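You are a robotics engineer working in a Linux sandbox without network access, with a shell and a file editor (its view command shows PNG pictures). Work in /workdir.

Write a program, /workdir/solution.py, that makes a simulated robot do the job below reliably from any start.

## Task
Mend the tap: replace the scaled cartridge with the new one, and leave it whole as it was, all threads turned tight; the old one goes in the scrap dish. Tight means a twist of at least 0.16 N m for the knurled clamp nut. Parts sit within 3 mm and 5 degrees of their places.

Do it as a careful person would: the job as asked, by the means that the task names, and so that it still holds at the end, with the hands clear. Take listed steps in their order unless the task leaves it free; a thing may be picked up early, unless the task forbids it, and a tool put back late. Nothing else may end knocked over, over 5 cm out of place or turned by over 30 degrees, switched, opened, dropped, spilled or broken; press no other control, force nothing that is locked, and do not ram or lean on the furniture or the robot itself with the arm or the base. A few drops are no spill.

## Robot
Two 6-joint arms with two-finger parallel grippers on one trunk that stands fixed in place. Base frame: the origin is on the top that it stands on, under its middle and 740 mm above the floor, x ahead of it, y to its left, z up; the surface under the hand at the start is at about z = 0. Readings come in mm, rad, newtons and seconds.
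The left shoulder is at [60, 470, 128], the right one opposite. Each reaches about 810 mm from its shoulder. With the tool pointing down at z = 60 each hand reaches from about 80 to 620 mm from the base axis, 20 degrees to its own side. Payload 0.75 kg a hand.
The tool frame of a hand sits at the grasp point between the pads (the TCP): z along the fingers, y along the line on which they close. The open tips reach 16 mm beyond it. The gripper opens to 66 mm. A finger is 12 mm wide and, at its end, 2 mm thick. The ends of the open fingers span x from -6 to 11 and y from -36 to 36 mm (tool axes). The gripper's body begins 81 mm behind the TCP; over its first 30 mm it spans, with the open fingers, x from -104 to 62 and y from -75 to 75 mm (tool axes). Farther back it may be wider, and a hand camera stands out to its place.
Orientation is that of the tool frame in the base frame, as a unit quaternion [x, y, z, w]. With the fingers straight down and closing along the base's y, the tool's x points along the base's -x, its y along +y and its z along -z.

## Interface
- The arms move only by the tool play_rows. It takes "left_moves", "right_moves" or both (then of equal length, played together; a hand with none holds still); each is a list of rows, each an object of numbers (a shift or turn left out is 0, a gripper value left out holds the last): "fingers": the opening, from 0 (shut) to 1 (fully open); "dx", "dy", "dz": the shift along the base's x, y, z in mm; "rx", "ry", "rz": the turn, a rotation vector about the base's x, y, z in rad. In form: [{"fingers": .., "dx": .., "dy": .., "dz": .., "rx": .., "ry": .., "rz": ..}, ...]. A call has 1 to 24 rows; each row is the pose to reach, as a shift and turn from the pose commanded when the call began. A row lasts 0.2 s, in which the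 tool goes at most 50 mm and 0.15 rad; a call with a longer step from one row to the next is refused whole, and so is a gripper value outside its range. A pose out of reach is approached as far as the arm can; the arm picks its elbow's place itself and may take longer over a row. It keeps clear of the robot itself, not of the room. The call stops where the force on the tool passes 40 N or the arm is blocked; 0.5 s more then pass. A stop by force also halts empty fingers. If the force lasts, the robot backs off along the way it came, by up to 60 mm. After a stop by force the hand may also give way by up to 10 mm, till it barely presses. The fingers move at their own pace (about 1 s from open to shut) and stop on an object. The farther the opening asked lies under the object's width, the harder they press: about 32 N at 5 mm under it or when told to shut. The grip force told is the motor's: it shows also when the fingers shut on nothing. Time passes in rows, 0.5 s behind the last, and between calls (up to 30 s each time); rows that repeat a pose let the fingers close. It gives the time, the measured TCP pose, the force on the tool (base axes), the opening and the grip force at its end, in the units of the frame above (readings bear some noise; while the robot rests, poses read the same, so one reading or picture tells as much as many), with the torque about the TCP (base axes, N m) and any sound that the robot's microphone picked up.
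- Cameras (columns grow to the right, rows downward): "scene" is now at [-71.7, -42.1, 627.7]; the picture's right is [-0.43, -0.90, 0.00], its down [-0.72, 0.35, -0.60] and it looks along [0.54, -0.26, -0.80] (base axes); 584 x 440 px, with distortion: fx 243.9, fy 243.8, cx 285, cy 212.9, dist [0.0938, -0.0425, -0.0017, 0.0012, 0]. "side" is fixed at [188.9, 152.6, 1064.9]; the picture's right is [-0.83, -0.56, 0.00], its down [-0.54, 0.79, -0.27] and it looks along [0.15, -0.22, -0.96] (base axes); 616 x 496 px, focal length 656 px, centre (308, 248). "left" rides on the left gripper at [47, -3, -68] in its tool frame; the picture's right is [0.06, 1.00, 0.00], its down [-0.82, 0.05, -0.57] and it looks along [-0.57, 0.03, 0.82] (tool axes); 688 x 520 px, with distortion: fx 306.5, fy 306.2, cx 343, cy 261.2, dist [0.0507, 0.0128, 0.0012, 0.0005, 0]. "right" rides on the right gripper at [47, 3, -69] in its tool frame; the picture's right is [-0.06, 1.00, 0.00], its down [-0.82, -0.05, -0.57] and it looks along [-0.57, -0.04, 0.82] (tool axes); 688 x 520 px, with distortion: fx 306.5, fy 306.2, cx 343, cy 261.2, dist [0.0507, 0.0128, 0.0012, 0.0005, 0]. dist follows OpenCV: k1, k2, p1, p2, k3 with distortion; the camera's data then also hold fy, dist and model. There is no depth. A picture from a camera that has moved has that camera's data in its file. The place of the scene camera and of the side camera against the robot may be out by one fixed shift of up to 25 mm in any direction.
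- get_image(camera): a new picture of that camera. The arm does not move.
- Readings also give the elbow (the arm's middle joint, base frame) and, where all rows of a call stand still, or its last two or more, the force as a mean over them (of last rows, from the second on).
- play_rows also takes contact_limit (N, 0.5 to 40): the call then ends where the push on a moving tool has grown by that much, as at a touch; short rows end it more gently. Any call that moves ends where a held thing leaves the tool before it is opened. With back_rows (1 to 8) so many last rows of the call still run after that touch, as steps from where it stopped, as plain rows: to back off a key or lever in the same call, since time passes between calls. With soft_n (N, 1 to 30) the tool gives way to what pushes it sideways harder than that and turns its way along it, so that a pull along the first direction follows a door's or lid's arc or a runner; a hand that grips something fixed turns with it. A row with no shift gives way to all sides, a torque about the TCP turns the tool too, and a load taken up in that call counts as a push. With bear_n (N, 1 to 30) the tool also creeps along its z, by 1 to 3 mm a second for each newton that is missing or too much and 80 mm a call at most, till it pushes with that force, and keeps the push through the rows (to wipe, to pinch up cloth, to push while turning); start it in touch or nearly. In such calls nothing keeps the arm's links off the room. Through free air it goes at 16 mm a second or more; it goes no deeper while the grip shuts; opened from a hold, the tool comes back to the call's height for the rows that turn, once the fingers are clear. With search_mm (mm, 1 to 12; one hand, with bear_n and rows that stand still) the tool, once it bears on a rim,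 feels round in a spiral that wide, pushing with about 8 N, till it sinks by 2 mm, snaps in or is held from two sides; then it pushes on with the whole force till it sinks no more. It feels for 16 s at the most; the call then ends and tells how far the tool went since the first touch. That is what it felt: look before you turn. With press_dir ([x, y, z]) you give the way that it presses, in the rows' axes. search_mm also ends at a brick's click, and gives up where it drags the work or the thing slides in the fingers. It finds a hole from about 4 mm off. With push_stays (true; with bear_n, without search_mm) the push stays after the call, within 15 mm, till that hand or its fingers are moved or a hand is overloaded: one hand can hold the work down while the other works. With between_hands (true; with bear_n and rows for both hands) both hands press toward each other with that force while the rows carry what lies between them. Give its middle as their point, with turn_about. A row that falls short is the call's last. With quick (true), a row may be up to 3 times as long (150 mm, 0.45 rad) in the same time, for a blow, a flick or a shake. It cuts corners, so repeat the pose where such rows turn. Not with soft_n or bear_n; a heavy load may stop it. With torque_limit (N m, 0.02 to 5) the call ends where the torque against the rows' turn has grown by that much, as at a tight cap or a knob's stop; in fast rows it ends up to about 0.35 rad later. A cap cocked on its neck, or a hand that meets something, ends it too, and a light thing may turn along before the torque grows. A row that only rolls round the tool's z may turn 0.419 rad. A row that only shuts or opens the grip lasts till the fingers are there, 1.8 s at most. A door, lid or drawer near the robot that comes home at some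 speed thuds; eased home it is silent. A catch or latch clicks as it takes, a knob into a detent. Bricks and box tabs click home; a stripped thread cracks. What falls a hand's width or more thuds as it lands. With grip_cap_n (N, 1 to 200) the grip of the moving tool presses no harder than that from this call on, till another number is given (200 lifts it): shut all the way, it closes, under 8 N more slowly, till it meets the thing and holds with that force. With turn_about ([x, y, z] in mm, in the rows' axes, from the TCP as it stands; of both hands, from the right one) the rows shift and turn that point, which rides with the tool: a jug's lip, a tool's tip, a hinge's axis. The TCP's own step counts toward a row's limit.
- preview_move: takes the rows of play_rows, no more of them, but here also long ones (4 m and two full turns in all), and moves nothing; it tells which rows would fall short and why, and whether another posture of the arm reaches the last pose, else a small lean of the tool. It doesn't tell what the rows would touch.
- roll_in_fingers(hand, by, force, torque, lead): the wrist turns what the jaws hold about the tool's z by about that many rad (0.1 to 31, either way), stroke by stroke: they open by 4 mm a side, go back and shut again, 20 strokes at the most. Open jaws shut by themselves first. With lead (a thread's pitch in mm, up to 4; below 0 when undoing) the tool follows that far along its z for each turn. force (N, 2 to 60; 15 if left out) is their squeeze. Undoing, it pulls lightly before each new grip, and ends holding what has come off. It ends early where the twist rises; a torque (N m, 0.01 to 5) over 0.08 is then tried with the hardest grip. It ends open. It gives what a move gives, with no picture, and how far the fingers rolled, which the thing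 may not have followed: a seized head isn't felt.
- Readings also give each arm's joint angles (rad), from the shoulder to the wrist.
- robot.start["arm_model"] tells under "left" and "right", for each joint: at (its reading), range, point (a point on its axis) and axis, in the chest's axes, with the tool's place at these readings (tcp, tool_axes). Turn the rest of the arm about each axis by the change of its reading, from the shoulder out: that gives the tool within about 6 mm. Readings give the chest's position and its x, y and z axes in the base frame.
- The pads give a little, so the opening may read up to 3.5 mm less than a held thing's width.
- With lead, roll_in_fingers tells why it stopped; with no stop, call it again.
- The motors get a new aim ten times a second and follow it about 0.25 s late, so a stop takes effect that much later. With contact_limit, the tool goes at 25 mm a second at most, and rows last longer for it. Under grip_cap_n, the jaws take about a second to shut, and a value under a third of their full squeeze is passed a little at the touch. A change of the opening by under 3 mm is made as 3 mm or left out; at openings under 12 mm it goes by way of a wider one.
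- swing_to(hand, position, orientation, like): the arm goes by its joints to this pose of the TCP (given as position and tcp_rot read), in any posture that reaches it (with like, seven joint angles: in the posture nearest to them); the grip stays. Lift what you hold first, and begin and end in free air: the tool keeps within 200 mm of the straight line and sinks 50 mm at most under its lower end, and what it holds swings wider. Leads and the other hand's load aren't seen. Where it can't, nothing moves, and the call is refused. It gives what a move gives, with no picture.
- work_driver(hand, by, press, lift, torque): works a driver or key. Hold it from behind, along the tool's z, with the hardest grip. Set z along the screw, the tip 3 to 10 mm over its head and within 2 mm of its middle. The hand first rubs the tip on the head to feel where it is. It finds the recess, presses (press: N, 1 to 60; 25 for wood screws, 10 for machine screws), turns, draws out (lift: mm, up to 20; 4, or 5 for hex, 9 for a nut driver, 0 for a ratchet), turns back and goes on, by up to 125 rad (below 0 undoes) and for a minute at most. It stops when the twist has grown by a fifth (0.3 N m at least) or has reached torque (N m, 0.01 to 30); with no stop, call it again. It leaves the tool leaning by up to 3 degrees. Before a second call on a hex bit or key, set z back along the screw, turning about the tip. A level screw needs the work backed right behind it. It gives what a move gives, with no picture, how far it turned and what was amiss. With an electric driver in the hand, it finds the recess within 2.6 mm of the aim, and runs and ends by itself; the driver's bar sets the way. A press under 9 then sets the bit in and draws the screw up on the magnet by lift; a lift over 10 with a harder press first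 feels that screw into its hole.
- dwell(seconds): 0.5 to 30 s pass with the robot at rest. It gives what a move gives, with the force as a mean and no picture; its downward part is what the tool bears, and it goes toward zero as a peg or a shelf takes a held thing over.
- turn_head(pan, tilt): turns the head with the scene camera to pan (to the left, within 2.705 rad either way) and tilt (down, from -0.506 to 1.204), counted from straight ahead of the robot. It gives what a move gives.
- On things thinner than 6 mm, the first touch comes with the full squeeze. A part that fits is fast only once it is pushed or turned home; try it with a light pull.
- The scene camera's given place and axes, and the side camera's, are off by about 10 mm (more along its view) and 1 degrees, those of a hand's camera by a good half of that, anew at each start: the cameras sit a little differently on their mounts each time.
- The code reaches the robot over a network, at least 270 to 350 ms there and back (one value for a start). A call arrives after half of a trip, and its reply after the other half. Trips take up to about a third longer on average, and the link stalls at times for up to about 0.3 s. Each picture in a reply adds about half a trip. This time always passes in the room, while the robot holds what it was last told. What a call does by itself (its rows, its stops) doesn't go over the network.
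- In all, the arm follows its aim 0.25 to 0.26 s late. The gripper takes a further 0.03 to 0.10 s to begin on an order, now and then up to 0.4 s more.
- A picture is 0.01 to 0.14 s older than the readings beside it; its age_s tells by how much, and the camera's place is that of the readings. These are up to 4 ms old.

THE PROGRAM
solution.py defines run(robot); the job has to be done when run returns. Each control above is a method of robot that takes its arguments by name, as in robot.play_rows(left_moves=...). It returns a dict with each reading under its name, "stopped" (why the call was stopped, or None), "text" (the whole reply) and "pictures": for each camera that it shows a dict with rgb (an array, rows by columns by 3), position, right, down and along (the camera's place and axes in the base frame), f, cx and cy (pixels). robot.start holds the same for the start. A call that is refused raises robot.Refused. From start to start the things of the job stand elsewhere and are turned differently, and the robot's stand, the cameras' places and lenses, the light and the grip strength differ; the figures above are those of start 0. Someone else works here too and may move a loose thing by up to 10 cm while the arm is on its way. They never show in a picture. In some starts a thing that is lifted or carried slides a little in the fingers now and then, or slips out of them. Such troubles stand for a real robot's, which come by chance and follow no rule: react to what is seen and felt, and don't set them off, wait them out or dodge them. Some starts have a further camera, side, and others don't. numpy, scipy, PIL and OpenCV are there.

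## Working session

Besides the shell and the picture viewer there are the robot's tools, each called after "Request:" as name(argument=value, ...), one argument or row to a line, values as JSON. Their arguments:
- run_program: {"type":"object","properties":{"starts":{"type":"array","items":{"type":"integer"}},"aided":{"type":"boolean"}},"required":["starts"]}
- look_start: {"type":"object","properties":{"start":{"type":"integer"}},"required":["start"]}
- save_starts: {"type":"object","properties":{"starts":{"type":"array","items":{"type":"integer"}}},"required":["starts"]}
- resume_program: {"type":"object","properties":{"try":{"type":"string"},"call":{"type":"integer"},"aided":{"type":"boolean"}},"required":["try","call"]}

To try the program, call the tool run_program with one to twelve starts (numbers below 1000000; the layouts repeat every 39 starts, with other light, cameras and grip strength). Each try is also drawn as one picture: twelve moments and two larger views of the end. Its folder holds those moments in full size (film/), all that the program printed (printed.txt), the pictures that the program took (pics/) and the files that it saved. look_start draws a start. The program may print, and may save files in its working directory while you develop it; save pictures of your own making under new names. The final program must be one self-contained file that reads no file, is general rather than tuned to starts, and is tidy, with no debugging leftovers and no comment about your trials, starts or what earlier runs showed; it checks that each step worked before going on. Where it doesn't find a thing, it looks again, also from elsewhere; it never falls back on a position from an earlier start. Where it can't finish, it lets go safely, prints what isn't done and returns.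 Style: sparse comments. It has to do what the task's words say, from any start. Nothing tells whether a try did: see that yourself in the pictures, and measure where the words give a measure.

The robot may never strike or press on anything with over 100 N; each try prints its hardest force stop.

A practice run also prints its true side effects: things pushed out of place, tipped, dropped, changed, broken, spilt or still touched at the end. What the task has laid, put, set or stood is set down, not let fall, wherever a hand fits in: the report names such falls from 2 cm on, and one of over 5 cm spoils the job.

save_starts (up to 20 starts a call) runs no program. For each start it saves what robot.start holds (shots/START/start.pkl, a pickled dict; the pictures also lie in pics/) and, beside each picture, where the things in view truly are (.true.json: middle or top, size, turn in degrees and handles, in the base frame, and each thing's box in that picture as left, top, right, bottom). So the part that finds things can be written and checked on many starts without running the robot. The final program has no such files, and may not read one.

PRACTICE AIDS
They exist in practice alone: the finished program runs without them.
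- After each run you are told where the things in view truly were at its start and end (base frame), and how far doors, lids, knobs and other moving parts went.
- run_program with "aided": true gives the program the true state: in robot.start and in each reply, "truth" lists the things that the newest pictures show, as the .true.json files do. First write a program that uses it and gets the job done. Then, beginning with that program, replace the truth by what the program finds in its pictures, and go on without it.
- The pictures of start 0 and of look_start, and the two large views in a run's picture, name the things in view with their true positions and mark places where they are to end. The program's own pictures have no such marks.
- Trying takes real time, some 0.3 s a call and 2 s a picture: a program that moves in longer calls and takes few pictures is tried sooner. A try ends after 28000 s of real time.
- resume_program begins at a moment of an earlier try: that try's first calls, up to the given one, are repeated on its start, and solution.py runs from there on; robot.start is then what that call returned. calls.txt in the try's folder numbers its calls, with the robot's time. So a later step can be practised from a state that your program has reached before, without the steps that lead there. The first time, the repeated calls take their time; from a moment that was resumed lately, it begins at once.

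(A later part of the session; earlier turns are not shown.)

```bash
cd /workdir && cat src/d_plan.py src/e_job.py
```

```text
# Things stand in the way as posts: x, y, radius, top.
PLATE_POSTS = [(x, y, 42, 23) for x in (-25, 20, 65) for y in (-30, 30)]
POLE = [(0, 0, 60, 700)]
DISH_FLOOR = 12.0
PAD = np.array([3.5, 0.0, TIP])


def placed(pose, posts):
    posts = np.array(posts, float).reshape(-1, 4)
    return np.c_[apply(pose, posts[:, :3] * (1, 1, 0))[:, :2], posts[:, 2], posts[:, 3] + pose[2, 3]]


def hand_points(opening):
    """Points on the fingers, the camera and the gripper's body, in the tool frame."""
    fingers = [(x, side * (opening / 2 + out), TIP - back)
               for back in (0, 15, 30, 50, 70) for x in (-1 - 0.36 * back, 9 + 0.35 * back)
               for out in (0.1 * back, 3 + 0.5 * back) for side in (-1, 1)]
    camera = [(x, y, -58) for x in (35, 66) for y in (-24, 0, 24)]
    body = [(x, y, -81) for x in np.linspace(-104, 62, 5) for y in np.linspace(-75, 75, 5)]
    return np.array(fingers + camera + body, float)


def load_points(part, in_hand):
    """Points on the underside and the handle of a held part, in the tool frame."""
    handle = [(x + radius, y, bottom) for x, radius, bottom, _ in part.limb[::2] for y in (-radius, radius)]
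    return apply(in_hand, np.vstack([circle(part.radius, 0, 8), [(0, 0, 0)], np.reshape(handle, (-1, 3))]))


def clearance(arm, q, points, posts, board):
    """Least distance of hand and forearm from the posts and from what stands round the board."""
    elbow, wrist, tool = arm.links(q)
    limb = [wrist + (tool[..., :3, 3] - wrist) * t for t in (0.2, 0.45)] + [wrist + (elbow - wrist) * t for t in np.linspace(0, 1, 8)]
    p = np.concatenate([apply(tool, points), np.stack(limb, -2)], -2).astype(np.float32)
    thick = np.r_[np.zeros(len(points)), np.full(len(limb), 42.0)]
    least = np.full(p.shape[:-1], np.inf)
    for x, y, radius, top in posts:
        least = np.minimum(least, np.maximum(np.hypot(p[..., 0] - x, p[..., 1] - y) - radius, p[..., 2] - top))
    local = apply(np.linalg.inv(board), p)
    behind = 0.87 * (BOARD_HALF[0] + 15 + 0.55 * local[..., 2] - local[..., 0])
    beside = np.maximum(BOARD_HALF[1] + 25 - np.abs(local[..., 1]), local[..., 2] - 120)
    beside = np.where(thick > 0, np.inf, beside)
    return (np.minimum(least, np.minimum(behind, beside)) - thick).min(-1)


def grasp_pose(part, pose, yaw, tilt):
    """The tool's pose that holds a part, for any arrays of part poses, yaws and tilts."""
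    axes = downward(yaw, tilt)
    return frame(pose[..., :3, 3] + UP * (part.tip + 5 * np.abs(np.sin(tilt))[..., None]) - axes @ PAD, axes)


def within_reach(arm, pose):
    """The pose, drawn toward the shoulder as far as needed."""
    wrist = pose[:3, 3] - arm.hand * pose[:3, 2] - arm.shoulder
    most = np.sqrt(max((arm.upper + arm.fore - 9)**2 - wrist[2]**2, 1e4))
    return shifted(pose, -unit(wrist * (1, 1, 0)) * max(0.0, norm(wrist[:2]) - most))


def route(arm, goal, points, posts, board):
    """Joint rows to a pose: the lowest way that keeps clear, or else the clearest."""
    start, end = arm.q, arm.joints(goal)
    wanted = min(18.0, clearance(arm, np.array([start, end]), points, posts, board).min() - 2.5)
    top, best = max(arm.pose[2, 3], goal[2, 3]), (-np.inf, None)
    for height, lift_start, lift_end in [(top, 0, 0), (top, 1, 1)] + [
            (top + more, *lifts) for more in (25, 60, 110, 170, 240) for lifts in ((0, 1), (1, 0), (1, 1))]:
        stops = [start]
        for pose, q, lifted in ((arm.pose, start, lift_start), (goal, end, lift_end)):
            if lifted and height > pose[2, 3] + 3:
                for rise in np.linspace(0, height - pose[2, 3], 4)[1:][::1 if q is start else -1]:
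                    stops.append(arm.joints(within_reach(arm, shifted(pose, rise * UP)), q[5]))
        rows = arm.sweep(*stops, end)
        dense = np.concatenate([np.linspace(a, b, 4)[1:] for a, b in zip([start] + rows, rows)])
        room = clearance(arm, dense, points, posts, board).min()
        if room >= wanted:
            return rows
        best = max(best, (room, rows), key=lambda found: found[0])
    if best[0] < min(wanted, 3.0):
        raise Mishap("no clear way for the " + arm.side + " hand")
    return best[1]


TILTS = np.radians([0, 4, 8, 12, 16, 21, 27])
ALONG_X, ALONG_Y, ALONG_Z = np.eye(6)[:3]
CLEAR_HEIGHT = 80.0
LEAST_OUTLINE, LEAST_COLOUR = 0.33, 0.45


class Bench:
    """Knows where things stand, looks at them, and moves the hands between them."""

    def __init__(self, robot):
        self.robot = robot
        self.arms = [Arm(robot, side) for side in ("left", "right")]
        self.survey = Survey()
        self.parts = make_parts()
        self.body, self.lever, self.shroud, self.ring, self.nut, self.collar, self.old, self.new, self.dish = self.parts
        for part in self.parts[:7]:
            part.put_on_tap()
        self.facing_known = False
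        self.arm = self.held = self.in_hand = self.around = None

    def where(self, part):
        if part is self.held:
            return self.arm.pose @ self.in_hand
        return self.survey.tap @ part.pose if part.on_tap else part.pose

    def standing(self, without=None):
        return [(part, self.where(part)) for part in self.parts if part is not without and part.pose is not None]

    def stack_top(self, without=None):
        return max(p.pose[2, 3] + p.height for p in self.parts if p.on_tap and p not in (without, self.held))

    def on_axis(self, part, height):
        """The part's pose at a height over the tap, in line with what it has to pass."""
        guide = self.new if self.new.on_tap and part in (self.collar, self.ring, self.lever) else self.body
        return self.survey.tap @ flat(*guide.pose[:2, 3], 0, height)

    def posts(self, without=None, column=True):
        posts = [POLE, placed(self.survey.tap, PLATE_POSTS)]
        if not self.facing_known:
            posts.append(placed(flat(*self.survey.x[Survey.PLATE]), [(0, 0, 125, 200)]))
        for part, pose in self.standing(without):
            if part is not self.held and (column or not part.on_tap or part is self.body):
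                posts.append(placed(pose, part.posts if column or not part.on_tap else part.posts[2:]))
        return np.vstack(posts)

    def home(self, arm):
        return frame(arm.shoulder + (240, 0, 200), downward(0.0))

    def use(self, arm):
        if self.arm not in (arm, None):
            self.travel(self.home(self.arm))
        self.arm = arm

    def travel(self, pose, opening=None):
        arm = self.arm
        points = hand_points(max(arm.width, opening or 0))
        if self.held:
            points = np.vstack([points, load_points(self.held, self.in_hand)])
        arm.follow(route(arm, pose, points, self.posts(), self.survey.board), opening)

    def picture(self, arm=None):
        camera = arm.side if arm else "scene"
        return Picture(self.robot.get_image(camera=camera)["pictures"][camera], arm)

    def take_in(self, picture, things=("board", "plate"), search=False):
        """Updates the survey; if the tap is in view but not where it was, it is sought."""
        survey = self.survey
        before = survey.x.copy(), survey.cov.copy()
        blockers = self.standing() if self.facing_known else ()
        agree = 0
        if not search:
            agree, shown = survey.update(picture, things, None, blockers)["plate"]
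            dbg("   look", agree, shown, survey.tap[:2, 3], np.degrees(heading(survey.tap[:3, 0])), survey.x[survey.SWAY] * 1e3)
            if shown < 24 or agree > 0.45 * shown:
                return shown >= 15 and agree > 0.45 * shown
            survey.x, survey.cov = before[0].copy(), before[1].copy()
            survey.doubt_tap(60)
        guess = survey.search_plate(picture)[1]
        better, shown = survey.update(picture, things, {"plate": guess})["plate"]
        dbg("   search", better, shown, survey.tap[:2, 3], guess)
        if better > max(35, agree + 15, 0.5 * shown):
            return True
        survey.x, survey.cov = before
        survey.place(picture)
        return False

    def look(self):
        self.survey.doubt_tap(1.0)
        picture = self.picture(self.arm)
        self.take_in(picture)
        for part, pose in self.standing(self.held):
            if not part.on_tap and not part.lost and self.is_gone(part, picture):
                self.find(part, [picture], pose[:3, 3])
        return picture

    def is_gone(self, part, picture):
        """Whether the picture shows the part's place clearly, without the part."""
        agree, shown = part.colour_match(picture, part.pose)
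        top = apply(part.pose, circle(part.faces[-1][0], part.faces[-1][1], 8))
        return agree < 0.2 and shown > 0.8 and in_sight(top, picture, self.standing(part)).all()

    def viewpoints(self, arm, centre, count):
        """Poses that show a place in postures as different as can be."""
        rng, n = np.random.default_rng(1), 1500
        outward = heading(centre - arm.shoulder)
        lean = outward + rng.normal(0, 0.7, n)
        axes = turn(2, lean) @ turn(1, -rng.uniform(0, 0.6, n)) @ downward(outward - lean + rng.uniform(-1.9, 1.9, n))
        sight = unit(np.c_[rng.uniform(-0.4, -0.22, n), rng.uniform(-0.2, 0.2, n), np.ones(n)])
        sight = sight * rng.uniform(240, 370, (n, 1)) + arm.given_mount[:3, 3]
        poses = frame(centre - (axes @ sight[..., None])[..., 0], axes)
        q = arm.joints(poses)
        room = clearance(arm, q, hand_points(FULL_OPEN), self.posts(), self.survey.board)
        good = np.flatnonzero((arm.spare(q) > 0.2) & (room > 35) & (poses[:, 2, 3] > 130))
        if len(good) < count:
            return []
        chosen = [good[np.argmax(np.minimum(room[good], 75) - 30 * np.abs(q[good, 5]))]]
        while len(chosen) < count:
            apart = norm((q[good, None] - q[chosen]) * (2, 1.5, 1, 1.5, 1.5, 0.6)).min(1)
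            chosen.append(good[apart.argmax()])
        return poses[chosen[:1] + sorted(chosen[1:], key=lambda i: q[i, 5])]

    def overview(self):
        """Finds board and tap with the head camera."""
        survey = self.survey
        for pan, tilt in ((0.0, 0.95), (0.3, 1.05), (-0.3, 0.85)):
            self.robot.turn_head(pan=pan, tilt=tilt)
            picture = self.picture()
            survey.place(picture)
            board = picture.find_rectangle(BOARD_HALF, BOARD_TOP, True, np.radians(np.arange(-30, 31, 2)))[1]
            plate = survey.search_plate(picture)[1]
            survey.x[Survey.BOARD], survey.x[Survey.PLATE] = board, plate
            if survey.update(picture, guess={"board": board, "plate": plate})["plate"][0] >= 35:
                return picture
            survey.__init__()
        raise Trouble("the tap was not found")

    def calibrate(self):
        """Looks at tap and board from many sides, to learn where the hands and the things truly are."""
        for arm in self.arms:
            arm.swing(self.home(arm))
        pictures, everything = [self.overview()], ("board", "plate", "fingers")
        for arm in sorted(self.arms, key=lambda a: -norm(a.shoulder - self.survey.tap[:3, 3])):
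            self.use(arm)
            seen = 0
            for pose in self.viewpoints(arm, np.r_[self.survey.x[Survey.PLATE][:2], PLATE_TOP], 8):
                self.travel(pose)
                picture = self.picture(arm)
                if self.take_in(picture, everything, search=seen < 2):
                    pictures.append(picture)
                    seen += 1
                if seen == 3 and not self.facing_known:
                    self.find_facing(pictures[-3:])
            if seen < 4:
                raise Trouble("the " + arm.side + " hand's camera did not find the tap")
        self.survey.cov = np.diag(Survey.DOUBT**2)
        for picture in pictures:
            self.take_in(picture, everything if picture.arm else everything[:2])
        dbg("calib", np.degrees(self.survey.x[:6]), self.survey.x[6:9], np.degrees(self.survey.x[12:18]), self.survey.x[18:21])
        for picture in pictures:
            self.survey.place(picture)
        for part in (self.dish, self.new):
            if not self.find(part, pictures):
                self.seek(part, self.survey.board[:3, 3])
        return True

    def find_facing(self, pictures):
        """The plate looks the same from both ends; the column stands nearer to one."""
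        scores = []
        for _ in range(2):
            self.survey.x[Survey.PLATE][2] += np.pi
            for picture in pictures:
                self.survey.place(picture)
            scores.append(sum(part.fit(picture, self.where(part), [3 * ALONG_X, 3 * ALONG_Y], first=5)[1]
                              for picture in pictures for part in (self.lever, self.shroud)))
        dbg("facing", np.array(scores))
        self.survey.x[Survey.PLATE][2] += np.pi * (scores[0] > scores[1])
        self.facing_known = True

    def measure(self, part, picture, pose, ways, pivot=None, first=9):
        """The part's pose near the given one, and a score that is zero if it isn't there."""
        start = pose
        pose, outline = part.fit(picture, pose, ways, pivot, first, self.standing(part))
        colour = part.colour_match(picture, pose)[0]
        spin = lever_turn(picture, pose) if part is self.lever else 0.0
        dbg("   measure", part.name, "outline", outline, "colour", colour, (pose - start)[:3, 3], "tilt", np.degrees(pose[:2, 2]), "spin", np.degrees(spin), "at", pose[:3, 3])
        if outline < LEAST_OUTLINE or colour < LEAST_COLOUR:
            return pose, 0.0
        return pose @ flat(0, 0, spin), outline

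    def confirm(self, part, picture, across=7.0, height=0.0):
        """Whether a standing part is seen about where it should be; notes its place."""
        ways = [across * ALONG_X, across * ALONG_Y] + [height * ALONG_Z] * (height > 0)
        pose, score = self.measure(part, picture, self.where(part), ways)
        if score:
            part.pose = np.linalg.inv(self.survey.tap) @ pose if part.on_tap else pose
        return score > 0

    def expect(self, part, picture, across=7.0, height=0.0):
        if not self.confirm(part, picture, across, height):
            part.lost = True
            raise Mishap("the " + part.name + " isn't where it should be")

    def find(self, part, pictures, near=None):
        """Searches pictures for a loose part standing on the board."""
        places = grid(*[np.arange(-half - 20, half + 20, 3.0) for half in BOARD_HALF], [BOARD_TOP]).reshape(-1, 3)
        places, posts = apply(self.survey.board, places), self.posts(part)
        if near is not None:
            places = places[norm(places - near) < 150]
        places = places[(norm(places[:, None, :2] - posts[:, :2]) - posts[:, 2]).min(1) > min(part.radius, 20) - 25]
        scores = part.search(pictures, places)
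        yaw = heading((self.survey.tap if part.pose is None else part.pose)[:3, 0])
        for _ in range(4):
            if scores.max(initial=0) < 0.3:
                break
            close = norm(places - places[scores.argmax()]) < part.radius
            pose = flat(*places[close & (scores > 0.93 * scores.max())].mean(0)[:2], yaw, BOARD_TOP)
            dbg("  find", part.name, scores.max(), pose[:2, 3])
            score = 1.0
            if part.edges and len(pictures) == 1:
                pose, score = self.measure(part, pictures[0], pose, [7 * ALONG_X, 7 * ALONG_Y])
            if score:
                part.on_tap, part.pose, part.lost = False, pose, False
                return True
            scores[close] = 0
        return False

    def find_on_tap(self, part, picture):
        pose, score = self.measure(part, picture, self.on_axis(part, part.seat + 7), [5 * ALONG_X, 5 * ALONG_Y, 10 * ALONG_Z], first=11)
        if score:
            part.on_tap, part.pose, part.lost = True, np.linalg.inv(self.survey.tap) @ pose, False
        return score > 0

    def locate(self, part):
        """Finds a lost part again."""
        near, picture = self.where(part)[:3, 3] * (1, 1, 0), self.look()
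        at_tap = part.edges and norm(near - self.survey.tap[:3, 3]) < 60
        if not (at_tap and self.find_on_tap(part, picture) or self.find(part, [picture], near)):
            self.seek(part, near + BOARD_TOP * UP, at_tap)

    def seek(self, part, near, at_tap=False):
        """Looks for a part from several sides, first near a place, then all over the board."""
        centres = [near] + list(apply(self.survey.board, [(0, y, BOARD_TOP) for y in (-220, 0, 220)]))
        for centre in centres:
            self.use(min(self.arms, key=lambda arm: norm(arm.shoulder - centre)))
            for pose in self.viewpoints(self.arm, centre, 3):
                self.travel(pose, FULL_OPEN)
                picture = self.look()
                if self.find(part, [picture]) or at_tap and self.find_on_tap(part, picture):
                    return
        raise Trouble("the " + part.name + " was not found")

    def look_in_hand(self):
        """Measures how the held part sits between the fingers."""
        picture, part, tool = self.look(), self.held, self.arm.pose
        x, y, z = np.c_[tool[:3, :3].T, np.zeros((3, 3))]
        pitch, best = np.roll(y, 3), 0.0
        # A turn in the fingers is believed only where it fits clearly better.
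        for ways in ([4 * x, y, 4 * z], [4 * x, y, 4 * z, 0.1 * pitch], [10 * x, 10 * z, 0.3 * pitch]):
            pose, score = self.measure(part, picture, self.where(part), ways, apply(tool, [PAD])[0], 7)
            if score > best + 0.015 + 0.25 / part.height:
                best, self.in_hand = score, np.linalg.inv(tool) @ pose
        dbg("   in hand", self.in_hand[:3, 3], np.degrees(self.in_hand[:2, 2]), "width", self.arm.width)
        tru(part)
        if not best:
            raise Mishap("the " + part.name + " isn't seen between the fingers")
        return picture
```

```bash
cd /workdir && cat src/f_job.py
```

```text
THREAD_LENGTH = 4.6
STROKE = 5.6
SNUG, TIGHT = 0.2, 0.33
FIRM = 28.0
NUT_GRIP = np.array([1.5, 0.0, TIP])


class Job(Bench):
    """Takes the tap apart and builds it up again."""

    def clear_height(self, part, on_tap):
        """The height at which fingertips, or a held part, pass over the part's place."""
        return max(self.stack_top(part), self.rest(part) + part.height) + 10 if on_tap else CLEAR_HEIGHT + 13

    def rest(self, part):
        """The height at which a part comes to rest when it is put on."""
        return part.seat + THREAD_LENGTH * (part is self.nut)

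    def lifts(self, part, on_tap):
        """How far above its grasp the hand must be to leave the place, empty and loaded."""
        foot = part.seat if on_tap else BOARD_TOP
        return (self.clear_height(part, on_tap) - foot - part.tip,
                self.stack_top(part) + 10 - foot if on_tap else CLEAR_HEIGHT)

    def opening(self, part):
        return min(FULL_OPEN, 2 * part.radius + 18)

    def workable(self, arm, part, poses, on_tap, yaw, tilt, room=12.0):
        """Whether the hand has reach and room to grip the part at these poses, and to rise from there."""
        grasp = grasp_pose(part, poses, yaw, tilt)
        q = arm.joints(np.stack([grasp, shifted(grasp, max(self.lifts(part, on_tap)) * UP)]))
        good = (arm.spare(q) > room / 120).all(0)
        posts, points = self.posts(part, column=not on_tap), hand_points(self.opening(part))
        good[good] = (clearance(arm, q[:, good], points, posts, self.survey.board) > room).all(0)
        if len(part.limb):
            fingers = apply(np.linalg.inv(poses) @ grasp, points[points[:, 2] > -30])
            good &= (norm(fingers[..., None, :2] - part.posts[2:, :2]) - part.limb[:, 1]).min((-1, -2)) > 0.4 * room
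        return good

    def plan(self, part, targets, costs, onto_tap=False, arms=None):
        """The cheapest hand, grasp and target with which a part can be carried, or None."""
        source, best = self.where(part), None
        tilts = TILTS[TILTS < 0.3] if part.on_tap or onto_tap else TILTS
        for arm in arms or self.arms:
            outward = heading(source[:3, 3] - arm.shoulder)
            swing, tilt = grid(np.radians(np.arange(-150, 151, 15)), tilts).reshape(-1, 2).T
            good = self.workable(arm, part, source, part.on_tap, outward + swing, tilt)
            yaw, tilt = outward + swing[good], tilt[good]
            cost = 250 * tilt + 10 * swing[good]**2 + 15 * (arm is not self.arm)
            if len(part.limb):
                cost += 20 * np.cos(yaw - heading(source[:3, 0]))
            total = cost[:, None] + costs + 0.2 * np.maximum(norm(targets[:, :3, 3] - arm.shoulder) - 480, 0)
            order = np.argsort(total, axis=None)
            for batch in np.array_split(order, len(order) // 400 + 1):
                i, j = np.unravel_index(batch, total.shape)
                spin = heading(targets[j, :3, 0]) - heading(source[:3, 0])
                good = self.workable(arm, part, targets[j], onto_tap, yaw[i] + spin, tilt[i])
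                if good.any():
                    i, j = i[good][0], j[good][0]
                    if best is None or total[i, j] < best[0]:
                        best = total[i, j], arm, yaw[i], tilt[i], targets[j]
                    break
        return best and best[1:]

    def gaps(self, part, spots):
        """The room between the part, standing at each spot, and the other things."""
        own, posts = apply(spots, part.posts[:, :3] * (1, 1, 0))[..., :2], self.posts(part)
        return (norm(own[:, :, None] - posts[:, :2]) - posts[:, 2] - part.posts[:, 2, None]).min((1, 2))

    def free_spots(self, part):
        """Places on the board where a part can stand, and what speaks against each."""
        local = grid(*[np.arange(-half + 40, half - 39, 15.0) for half in BOARD_HALF], [BOARD_TOP]).reshape(-1, 3)
        spots = frame(apply(self.survey.board, local), turn(2, heading(self.survey.tap[:3, 0])))
        gap = self.gaps(part, spots)
        costs = 0.1 * norm(spots[:, :2, 3] - self.survey.tap[:2, 3]) + 1.5 * np.maximum(65 - gap, 0)
        if part is not self.new and not self.new.on_tap:
            own = apply(spots, part.posts[:, :3] * (1, 1, 0))[..., :2]
            costs += 1.5 * np.maximum(130 - norm(own - self.new.pose[:2, 3]).min(1), 0)
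        return spots[gap > 22], costs[gap > 22]

    def plan_relay(self, part, target):
        """A plan that brings the part to where the hand nearer to the target can take it over."""
        giver, taker = sorted(self.arms, key=lambda arm: -norm(arm.shoulder - target[:3, 3]))
        spots, costs = self.free_spots(part)
        far = norm(spots[:, :3, 3] - taker.shoulder)
        costs = costs + 0.6 * np.maximum(far - 460, 0)
        return self.plan(part, spots[far < 620], costs[far < 620], arms=[giver]) or self.plan(part, spots, costs)

    def approach(self, part, arm, yaw, tilt):
        """Brings the open fingers round a part."""
        self.use(arm)
        was, above = self.where(part), self.lifts(part, part.on_tap)[0] * UP
        self.travel(shifted(grasp_pose(part, was, yaw, tilt), above), self.opening(part))
        self.expect(part, self.look())
        tru(part)
        now = self.where(part)
        if norm((now - was)[:3, 3]) > 12 or norm((now - was)[:3, 0]) > 0.15:
            raise Mishap("the " + part.name + " has been moved")
        if not self.workable(arm, part, now[None], part.on_tap, np.array([yaw]), np.array([tilt]), 3.0):
            raise Mishap("there is no room to grip the " + part.name)
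        grasp, height = grasp_pose(part, now, yaw, tilt), min(3.0, 0.2 * part.height)
        arm.settle(shifted(grasp, above), PAD, 3.0, 9.0)
        self.around = part
        arm.settle(shifted(grasp, 1.5 * UP), PAD, 2.0, 3.0)
        self.expect(part, self.look(), 4.0)
        arm.settle(grasp_pose(part, self.where(part), yaw, tilt), PAD, 1.2, height)

    def take(self, part, arm, yaw, tilt):
        self.approach(part, arm, yaw, tilt)
        above = shifted(arm.pose, self.lifts(part, part.on_tap)[1] * UP)
        arm.grip(0, 25 if part.height < 10 else 200)
        dbg("   grip", arm.width, arm.squeeze)
        if not -5 < arm.width - 2 * part.radius < 2:
            raise Mishap("the fingers missed the " + part.name)
        self.held, self.in_hand = part, np.linalg.inv(arm.pose) @ self.where(part)
        self.in_hand[1, 3] = 0
        if part.on_tap:
            self.pull_off(part)
        arm.slide(above, 7.0)
        part.on_tap, self.around = False, None
        self.look_in_hand()

    def pull_off(self, part):
        for load in self.arm.drive(1, 8.0):
            if self.where(part)[2, 3] > min(part.entry, part.seat + 18):
                return
            if load > (12 if part is self.nut else FIRM + 2):
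                raise Mishap("the " + part.name + " won't come off")

    def holding_at(self, pose):
        return pose @ np.linalg.inv(self.in_hand)

    def hover(self, pose, across, height):
        """Brings the held part to a pose in free air."""
        self.arm.settle(self.holding_at(pose), self.in_hand[:3, 3], across, height)

    def let_go(self, on_tap, height):
        """Leaves the held part standing at a height."""
        part, pose = self.held, self.where(self.held)
        pose = flat(*pose[:2, 3], heading(pose[:3, 0]), height)
        part.on_tap, part.pose = on_tap, np.linalg.inv(self.survey.tap) @ pose if on_tap else pose
        self.held, self.around = None, part
        self.withdraw()

    def withdraw(self):
        """Opens the fingers and rises clear of the part that they are round."""
        arm, part = self.arm, self.around
        arm.relax()
        arm.grip(self.opening(part))
        rise = self.clear_height(part, part.on_tap) - apply(arm.pose, [PAD])[0, 2]
        arm.slide(shifted(arm.pose, max(rise, 0) * UP))
        self.around = None

    def set_down(self, spot):
        part = self.held
        self.hover(shifted(spot, 3.5 * UP), 3.0, 3.0)
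        for load in self.arm.drive(-1, 3.0):
            gap = self.where(part)[2, 3] - spot[2, 3]
            if load > 3 + 5 * (gap > 2.5) or gap < -8:
                break
        dbg("   down at", self.where(part)[:3, 3])
        self.let_go(False, spot[2, 3])
        self.expect(part, self.look())
        tru(part)

    def can_stand(self, spots, room):
        """Whether the held part can be set down at the spots."""
        tool = self.holding_at(spots)
        yaw, tilt = heading(-tool[:, :3, 0]), np.arcsin(tool[:, 2, 0])
        return self.workable(self.arm, self.held, spots, False, yaw, tilt, room) & (self.gaps(self.held, spots) > room)

    def park(self, spot):
        self.travel(self.holding_at(shifted(spot, CLEAR_HEIGHT * UP)))
        self.look_in_hand()
        if not self.can_stand(spot[None], 3.0):
            raise Mishap("the place for the " + self.held.name + " is taken")
        self.set_down(spot)

    def dish_spot(self):
        return frame(self.dish.pose[:3, 3] * (1, 1, 0) + DISH_FLOOR * UP, self.where(self.old)[:3, :3])

    def scrap(self, spot):
        self.travel(self.holding_at(shifted(spot, CLEAR_HEIGHT * UP)))
        self.dish.lost = not self.find(self.dish, [self.look_in_hand()], spot[:3, 3])
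        if self.dish.lost:
            raise Mishap("the scrap dish isn't seen")
        if norm(self.dish_spot()[:3, 3] - spot[:3, 3]) > 15:
            raise Mishap("the scrap dish has been moved")
        self.set_down(frame(self.dish_spot()[:3, 3], spot[:3, :3]))

    def push_on(self, part):
        """Lowers the held part onto the tap; False if it lands on a rim."""
        sliding = 0.0
        for load in self.arm.drive(-1, 8.0 if part is self.shroud else 4.0):
            height = self.where(part)[2, 3]
            if height > part.entry - 2.5:
                if load > 10:
                    return False
            elif height > self.rest(part) + 1 and part.ledge:
                sliding = load
                if load > FIRM:
                    return True
            elif load > min(sliding + 6, FIRM) or height < part.seat - 3:
                return True

    def fit_on(self, _):
        arm, part = self.arm, self.held
        self.travel(self.holding_at(self.on_axis(part, self.stack_top() + 10)))
        self.look_in_hand()
        self.hover(self.on_axis(part, self.stack_top() + 10), 2.0, 6.0)
        for aside in np.vstack([np.zeros((2, 3)), circle(1.0, 0, 5), circle(2.0, 0, 8)]):
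            if self.where(part)[2, 3] > part.entry + 20:
                self.hover(self.on_axis(part, part.entry + 10), 1.5, 4.0)
                self.look_in_hand()
            self.hover(shifted(self.on_axis(part, part.entry + 4), aside), 0.4, 2.5)
            if self.push_on(part):
                self.let_go(True, max(self.where(part)[2, 3], self.rest(part)))
                return self.check_seat(part)
            arm.relax()
            arm.slide(shifted(arm.pose, (part.entry + 12 - self.where(part)[2, 3]) * UP))
            self.look_in_hand()
        raise Mishap("the " + part.name + " won't go on")

    def check_seat(self, part):
        """Makes sure that a part sits in its place, pushing it down if it stands proud."""
        for pushes in range(3):
            picture = self.look()
            self.expect(part, picture, 4.0, 8.0)
            tru(part, self.body, self.new)
            if part.pose[2, 3] < self.rest(part) + 1.2 + pushes or not part.ledge or pushes == 2:
                break
            self.push_down(part)
        if abs(part.pose[2, 3] - self.rest(part)) > 3 or part is self.lever and abs(heading(part.pose[:3, 0])) > 0.06:
            raise Mishap("the " + part.name + " isn't in its place")
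        part.pose = flat(*part.pose[:2, 3], 0, self.rest(part))
        self.confirm(part, picture, 2.0)
        self.find_stem(picture)

    def push_down(self, part):
        """Pushes a part to its seat with the fingertips."""
        arm, (radius, height) = self.arm, part.ledge
        axes, self.around = arm.pose[:3, :3], part
        arm.grip(2 * radius - 1)
        arm.settle(frame(self.where(part)[:3, 3] + (height + 6) * UP - axes @ PAD, axes), PAD, 0.5, 2.5)
        for load in arm.drive(-1):
            if load > FIRM or apply(arm.pose, [PAD])[0, 2] < part.seat + height - 4:
                break
        arm.relax()
        arm.slide(shifted(arm.pose, 6 * UP))
        part.pose[2, 3] = part.seat
        self.withdraw()

    def find_stem(self, picture):
        pose, score = self.new.fit(picture, self.where(self.new), [2.5 * ALONG_X, 2.5 * ALONG_Y], others=self.standing(self.new))
        dbg("   stem", score, (np.linalg.inv(self.survey.tap) @ pose)[:3, 3])
        if score > LEAST_OUTLINE:
            self.new.pose = np.linalg.inv(self.survey.tap) @ pose

    def carry(self, part, deliver):
        """One go at bringing a part to the board, the dish or the tap. False if it only got part of the way."""
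        if deliver == self.park:
            plan = self.plan(part, *self.free_spots(part))
            target = self.where(part)
        else:
            target = self.dish_spot() if deliver == self.scrap else self.on_axis(part, part.seat)
            plan = self.plan(part, target[None], np.zeros(1), deliver == self.fit_on)
        direct = plan is not None
        plan = plan or self.plan_relay(part, target)
        if plan is None:
            raise Trouble("no hand can carry the " + part.name)
        arm, yaw, tilt, target = plan
        dbg(" plan", part.name, direct, arm.side, np.degrees([yaw, tilt]), target[:3, 3])
        self.take(part, arm, yaw, tilt)
        (deliver if direct else self.park)(target)
        return direct

    @contextmanager
    def at_nut(self):
        """Has the open fingers round the nut meanwhile."""
        arm = min(self.arms, key=lambda arm: norm(arm.shoulder - self.survey.tap[:3, 3]))
        yaw = np.full(len(TILTS), heading(self.survey.tap[:3, 3] - arm.shoulder))
        tilt = TILTS[self.workable(arm, self.nut, self.where(self.nut), True, yaw, TILTS).argmax()]
        self.approach(self.nut, arm, yaw[0], tilt)
        way_in = arm.pose
        try:
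            yield arm
        finally:
            self.release_nut(0.0)
            arm.slide(way_in)
            self.withdraw()

    def release_nut(self, roll):
        arm = self.arm
        if arm.width < 2 * self.nut.radius + 8:
            arm.relax()
            arm.grip(self.opening(self.nut))
        arm.roll(roll - arm.sense * arm.reading[5])

    def grip_nut(self, roll, force):
        """Rolls the open hand to the start of a stroke, looks at the nut and grips it upright."""
        arm, nut = self.arm, self.nut

        def centre(across):
            axes = downward(heading(-arm.pose[:3, 0]))
            arm.settle(frame(self.survey.tap[:3, 3] + (nut.seat + nut.tip + 2) * UP - axes @ NUT_GRIP, axes), NUT_GRIP, across, 4.0)

        if arm.width > 2 * nut.radius + 8:
            centre(2.5)
        self.release_nut(roll)
        self.expect(nut, self.look(), 3.0, 3.0)
        tru(nut, self.body)
        centre(0.7)
        arm.grip(0, force)
        dbg("   grip", arm.width, arm.squeeze, arm.moment)
        if abs(arm.width - 2 * nut.radius + 1) > 3:
            raise Mishap("the fingers missed the clamp nut")

    def unscrew(self):
        with self.at_nut() as arm:
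            for _ in range(4):
                self.grip_nut(STROKE / 2, 200)
                arm.roll(-STROKE)
                dbg("   stroke", arm.moment, arm.force, arm.width, arm.pose[:3, 3])
        self.nut.pose[2, 3] = self.rest(self.nut)

    def twist(self, angle, steps, torque):
        """Turns the nut clockwise, step by step; True once it resists with the torque."""
        for _ in range(steps):
            self.arm.roll(angle)
            dbg("   turn", self.arm.sense * self.arm.reading[5], self.arm.moment, self.arm.force, self.arm.width, self.arm.pose[2, 3])
            if self.arm.moment[2] > torque:
                return True
        return False

    def screw(self):
        """Runs the nut down with a light grip and tightens it with a hard one. True if it is tight and fully down."""
        tight = False
        with self.at_nut() as arm:
            for stroke in range(7):
                self.grip_nut(-STROKE / 2, 18)
                next(arm.drive(-1, 3.0))
                steps = 8 if stroke > 2 else 3
                if self.twist(STROKE / steps, steps, SNUG):
                    arm.grip(0)
                    tight = self.twist(0.04, 7, TIGHT)
                if tight:
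                    break
        picture = self.look()
        self.expect(self.nut, picture, 3.0, 5.0)
        tru(self.nut, self.body, self.new)
        if not tight or self.nut.pose[2, 3] > self.nut.seat + 2:
            return False
        self.nut.pose[2, 3] = self.nut.seat
        self.find_stem(picture)
        return True

    def take_off(self, part):
        if part is self.nut and part.on_tap:
            self.unscrew()
        return not part.on_tap or self.carry(part, self.park)

    def discard(self, part):
        return norm((self.where(part) - self.dish.pose)[:2, 3]) < 30 or self.carry(part, self.scrap)

    def put_on(self, part):
        if part is not self.nut:
            return self.carry(part, self.fit_on)
        if not part.on_tap and not self.carry(part, self.fit_on):
            return False
        return self.screw() or not self.take_off(part)

    def free_hand(self):
        """Leaves whatever is held in a safe place, and rises clear."""
        arm, part = self.arm, self.held
        if part:
            pose = self.where(part)
            on_tap = norm((pose - self.survey.tap)[:2, 3]) < 15 and pose[2, 3] < part.entry - 1
            if on_tap or arm.width < 5:
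                part.lost = True
                return self.let_go(on_tap, max(pose[2, 3], part.seat) if on_tap else BOARD_TOP)
            part.on_tap = False
            spots, costs = self.free_spots(part)
            costs = costs + 0.3 * norm(spots[:, :3, 3] - pose[:3, 3]) + 1e3 * ~self.can_stand(spots, 10.0)
            self.travel(self.holding_at(shifted(spots[costs.argmin()], CLEAR_HEIGHT * UP)))
            self.set_down(spots[costs.argmin()])
        elif self.around:
            self.withdraw()

    def recover(self):
        self.free_hand()
        if self.arm:
            self.arm.swing(self.arm.command)
        for part in self.parts:
            if part.lost:
                self.locate(part)

    def persist(self, step):
        upset = False
        for _ in range(10):
            try:
                if upset:
                    self.recover()
                upset = False
                if step():
                    return
            except (Mishap, self.robot.Refused) as mishap:
                print("Trying again:", mishap)
                upset = True
        raise Trouble("it failed too often")

    def retire(self):
        self.free_hand()
        self.use(None)
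        return True

    def steps(self):
        stack = [self.collar, self.nut, self.ring, self.shroud, self.lever]
        return ([("find the things", self.calibrate)]
                + [("take off the " + part.name, partial(self.take_off, part)) for part in stack[::-1]]
                + [("put the old cartridge in the scrap dish", partial(self.discard, self.old))]
                + [("fit the " + part.name, partial(self.put_on, part)) for part in [self.new] + stack]
                + [("take the hands away", self.retire)])


def run(robot):
    job = Job(robot)
    steps = job.steps()
    for i, (_, step) in enumerate(steps):
        try:
            job.persist(step)
        except Trouble as trouble:
            print("Stopped:", trouble)
            print("Not done:", "; ".join(words for words, _ in steps[i:-1]))
            with suppress(Trouble, robot.Refused):
                job.retire()
            return
```

```bash
cd /workdir && cat dev/t5.py && cat dev/ed.py && cat dev/lib.py && cat dev/v.py
```

```text
from lib import *
# offline planning through the whole job
for n in map(int,sys.argv[1:]) if sys.argv[1:] else range(39):
    j=truejob(n);out=[];t0=time.time()
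    def take(part,arm,yaw,tilt):
        j.arm=arm;out.append(f'{part.name[:3]}:{arm.side[0]}{np.degrees(tilt):.0f}');j.cur=part
    def park(t): j.cur.on_tap=False;j.cur.pose=t
    def scrap(t): park(t)
    def fit_on(t): j.cur.put_on_tap()
    j.take,j.park,j.scrap,j.fit_on=take,park,scrap,fit_on
    try:
        for p,d in [(p,park) for p in(j.lever,j.shroud,j.ring,j.nut,j.collar)]+[(j.old,scrap)]+[(p,fit_on) for p in(j.new,j.collar,j.nut,j.ring,j.shroud,j.lever)]:
            for k in range(4):
                if j.carry(p,d): break
            else: raise Trouble('loop')
    except Trouble as e: out.append('FAIL '+str(e))
    arm=min(j.arms,key=lambda a:norm(a.shoulder-j.survey.tap[:3,3]))
    ya=heading(j.survey.tap[:3,3]-arm.shoulder)+np.linspace(-2.8,2.8,30);P=frame(j.survey.tap[:3,3]+136*UP,downward(ya));q=arm.joints(P)
    j.lever.pose=None
    print(n,' '.join(out),'| nut spare %.2f room %.0f'%(arm.spare(q).min(),clearance(arm,q,hand_points(64),j.posts(None,False),j.survey.board).min()),round(time.time()-t0,1))
def edit(p,*pairs):
    p='/workdir/src/'+p if '/' not in p else p
    s=open(p).read()
    for a,b in pairs:
        assert s.count(a)==1,(a,s.count(a)); s=s.replace(a,b)
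    open(p,'w').write(s)
def between(p,a,b,new):
    p='/workdir/src/'+p if '/' not in p else p
    s=open(p).read();i=s.index(a);j=s.index(b,i+1) if b else len(s)
    open(p,'w').write(s[:i]+new+s[j:])
import sys,glob,pickle,json,time
_src=''.join(open(f).read() for f in sorted(glob.glob('/workdir/src/*.py')))
exec(compile(_src,'/workdir/dev/all.py','exec')); open('/workdir/dev/all.py','w').write(_src)
np.set_printoptions(precision=2,suppress=True,linewidth=200)
class Fake:
    def __init__(s,start): s.start=start
def draw(pic,uvs,name=None,scale=1):
    im=np.clip(pic.rgb,0,255).astype(np.uint8)[...,::-1].copy()
    im[pic.free<.5,0]=110
    im=cv2.resize(im,None,fx=scale,fy=scale,interpolation=cv2.INTER_CUBIC)
    for uv,c in uvs:
        for u in np.clip(uv.reshape(-1,2),-9,5000): cv2.circle(im,tuple((((u+.5)*scale-.5)*8).astype(int).tolist()),6,c,-1,cv2.LINE_AA,3)
    if name: cv2.imwrite(name,im)
    return im
def tile(ims,cols,name='/workdir/dev/m.png',scale=1):
    H=max(i.shape[0] for i in ims);W=max(i.shape[1] for i in ims)
    ims=[cv2.copyMakeBorder(i,0,H-i.shape[0],0,W-i.shape[1],0) for i in ims]
    while len(ims)%cols: ims.append(ims[0]*0)
    cv2.imwrite(name,cv2.resize(np.vstack([np.hstack(ims[i:i+cols]) for i in range(0,len(ims),cols)]),None,fx=scale,fy=scale,interpolation=cv2.INTER_AREA))
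def shots_truth(n):
    T={}
    for f in glob.glob(f'/workdir/shots/{n}/pics/*.true.json'):
        d=json.load(open(f)); d=d if isinstance(d,list) else d.get('things',d.get('truth'))
        for t in d:
            if 'centre' in t: T[t['name']]=t
    return T
def tru(*a): pass
def dbg(*a):
    if VERBOSE: print(*[np.round(x,2) if isinstance(x,(float,np.floating)) else x for x in a])
VERBOSE=False
def truejob(n):
    st=pickle.load(open(f'/workdir/shots/{n}/start.pkl','rb'));T=shots_truth(n)
    j=Job(Fake(st));S=j.survey
    yaw=np.radians(T['chrome shroud']['yaw']+180);S.x[S.PLATE]=*(np.array(T['chrome shroud']['centre'][:2])+20*np.array([np.cos(yaw),np.sin(yaw)])),yaw
    b=T.get('green work board',dict(centre=[335,-40],yaw=-92));S.x[S.BOARD]=*b['centre'][:2],np.radians(b['yaw']+90)
    j.dish.pose=flat(*T['scrap dish']['centre'][:2],yaw,8);j.new.pose=flat(*T['new cartridge']['centre'][:2],yaw,8);j.facing_known=True
    return j
import io
def loads(b):
    class U(pickle.Unpickler):
        def persistent_load(s,x): return None if x in('NONE','REC') else globals().get(x)
    j=U(io.BytesIO(b)).load()
    job=j[0] if isinstance(j,tuple) else j
    fresh={p.name:p for p in make_parts()}
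    for p in job.parts:
        for k,v in fresh[p.name].__dict__.items():
            if k not in('on_tap','pose'): setattr(p,k,v)
    return j
class Log:
    def __init__(s,run):
        s.start,s.L=pickle.load(open(glob.glob(f'/workdir/runs/{run}*/log.pkl')[0],'rb'))
        s.idx=[None]+[i for i,l in enumerate(s.L) if l[0]=='get_image']; s.n=len(s.idx)-1
    def get(s,k,job=None):
        name,a,r=s.L[s.idx[k]];j=loads(r['state']);cam=a['camera'];sh=dict(r['pictures'][cam]);sh['rgb']=cv2.imdecode(sh['rgb'],1)
        arm={a.side:a for a in j.arms}.get(cam);p=Picture(sh,arm);p.truth={t['name']:t for t in r.get('truth',[]) if 'centre' in t}
        j.survey.place(p)
        return j,p
def overlay(j,p,scale=1,parts=True):
    S=j.survey;cams=S.place(p);U=[]
    m,_=S.marks(p,('board','plate'),3,j.standing())
    for t in('board','plate'):
        U.append((p.project(S.outline(p,t,cams[t])[0],cams[t]),(0,0,255)));U.append((m[t][1],(0,255,255)))
    if parts:
        for part,pose in j.standing():
            if not part.edges: continue
            pts=part.outline(pose,p.camera[:3,3])[0];pts=pts[in_sight(pts,p,j.standing(part))]
            if len(pts): U.append((p.project(pts),(255,0,255)))
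    return draw(p,U,scale=scale)
from lib import *
# v.py run cols scale crop|- pictures...
G=Log(sys.argv[1]);cols=int(sys.argv[2]);sc=float(sys.argv[3]);ims=[]
for k in sys.argv[5:]:
    raw=k[-1]=='r';k=int(k.strip('r'))
    j,p=G.get(k)
    if raw: im=cv2.resize(p.shot['rgb'][...,::-1],None,fx=max(sc,1),fy=max(sc,1),interpolation=cv2.INTER_CUBIC)
    else:
        j.survey.update(p,blockers=j.standing());im=overlay(j,p,max(sc,1))
    if sys.argv[4]!='-':
        a,b,c,d=(np.array(sys.argv[4].split(','),float)*max(sc,1)).astype(int);im=im[b:d,a:c].copy()
    cv2.putText(im,str(k),(3,22),0,.8,(0,255,255),2);ims.append(im)
tile(ims,cols,scale=min(sc,1))
```

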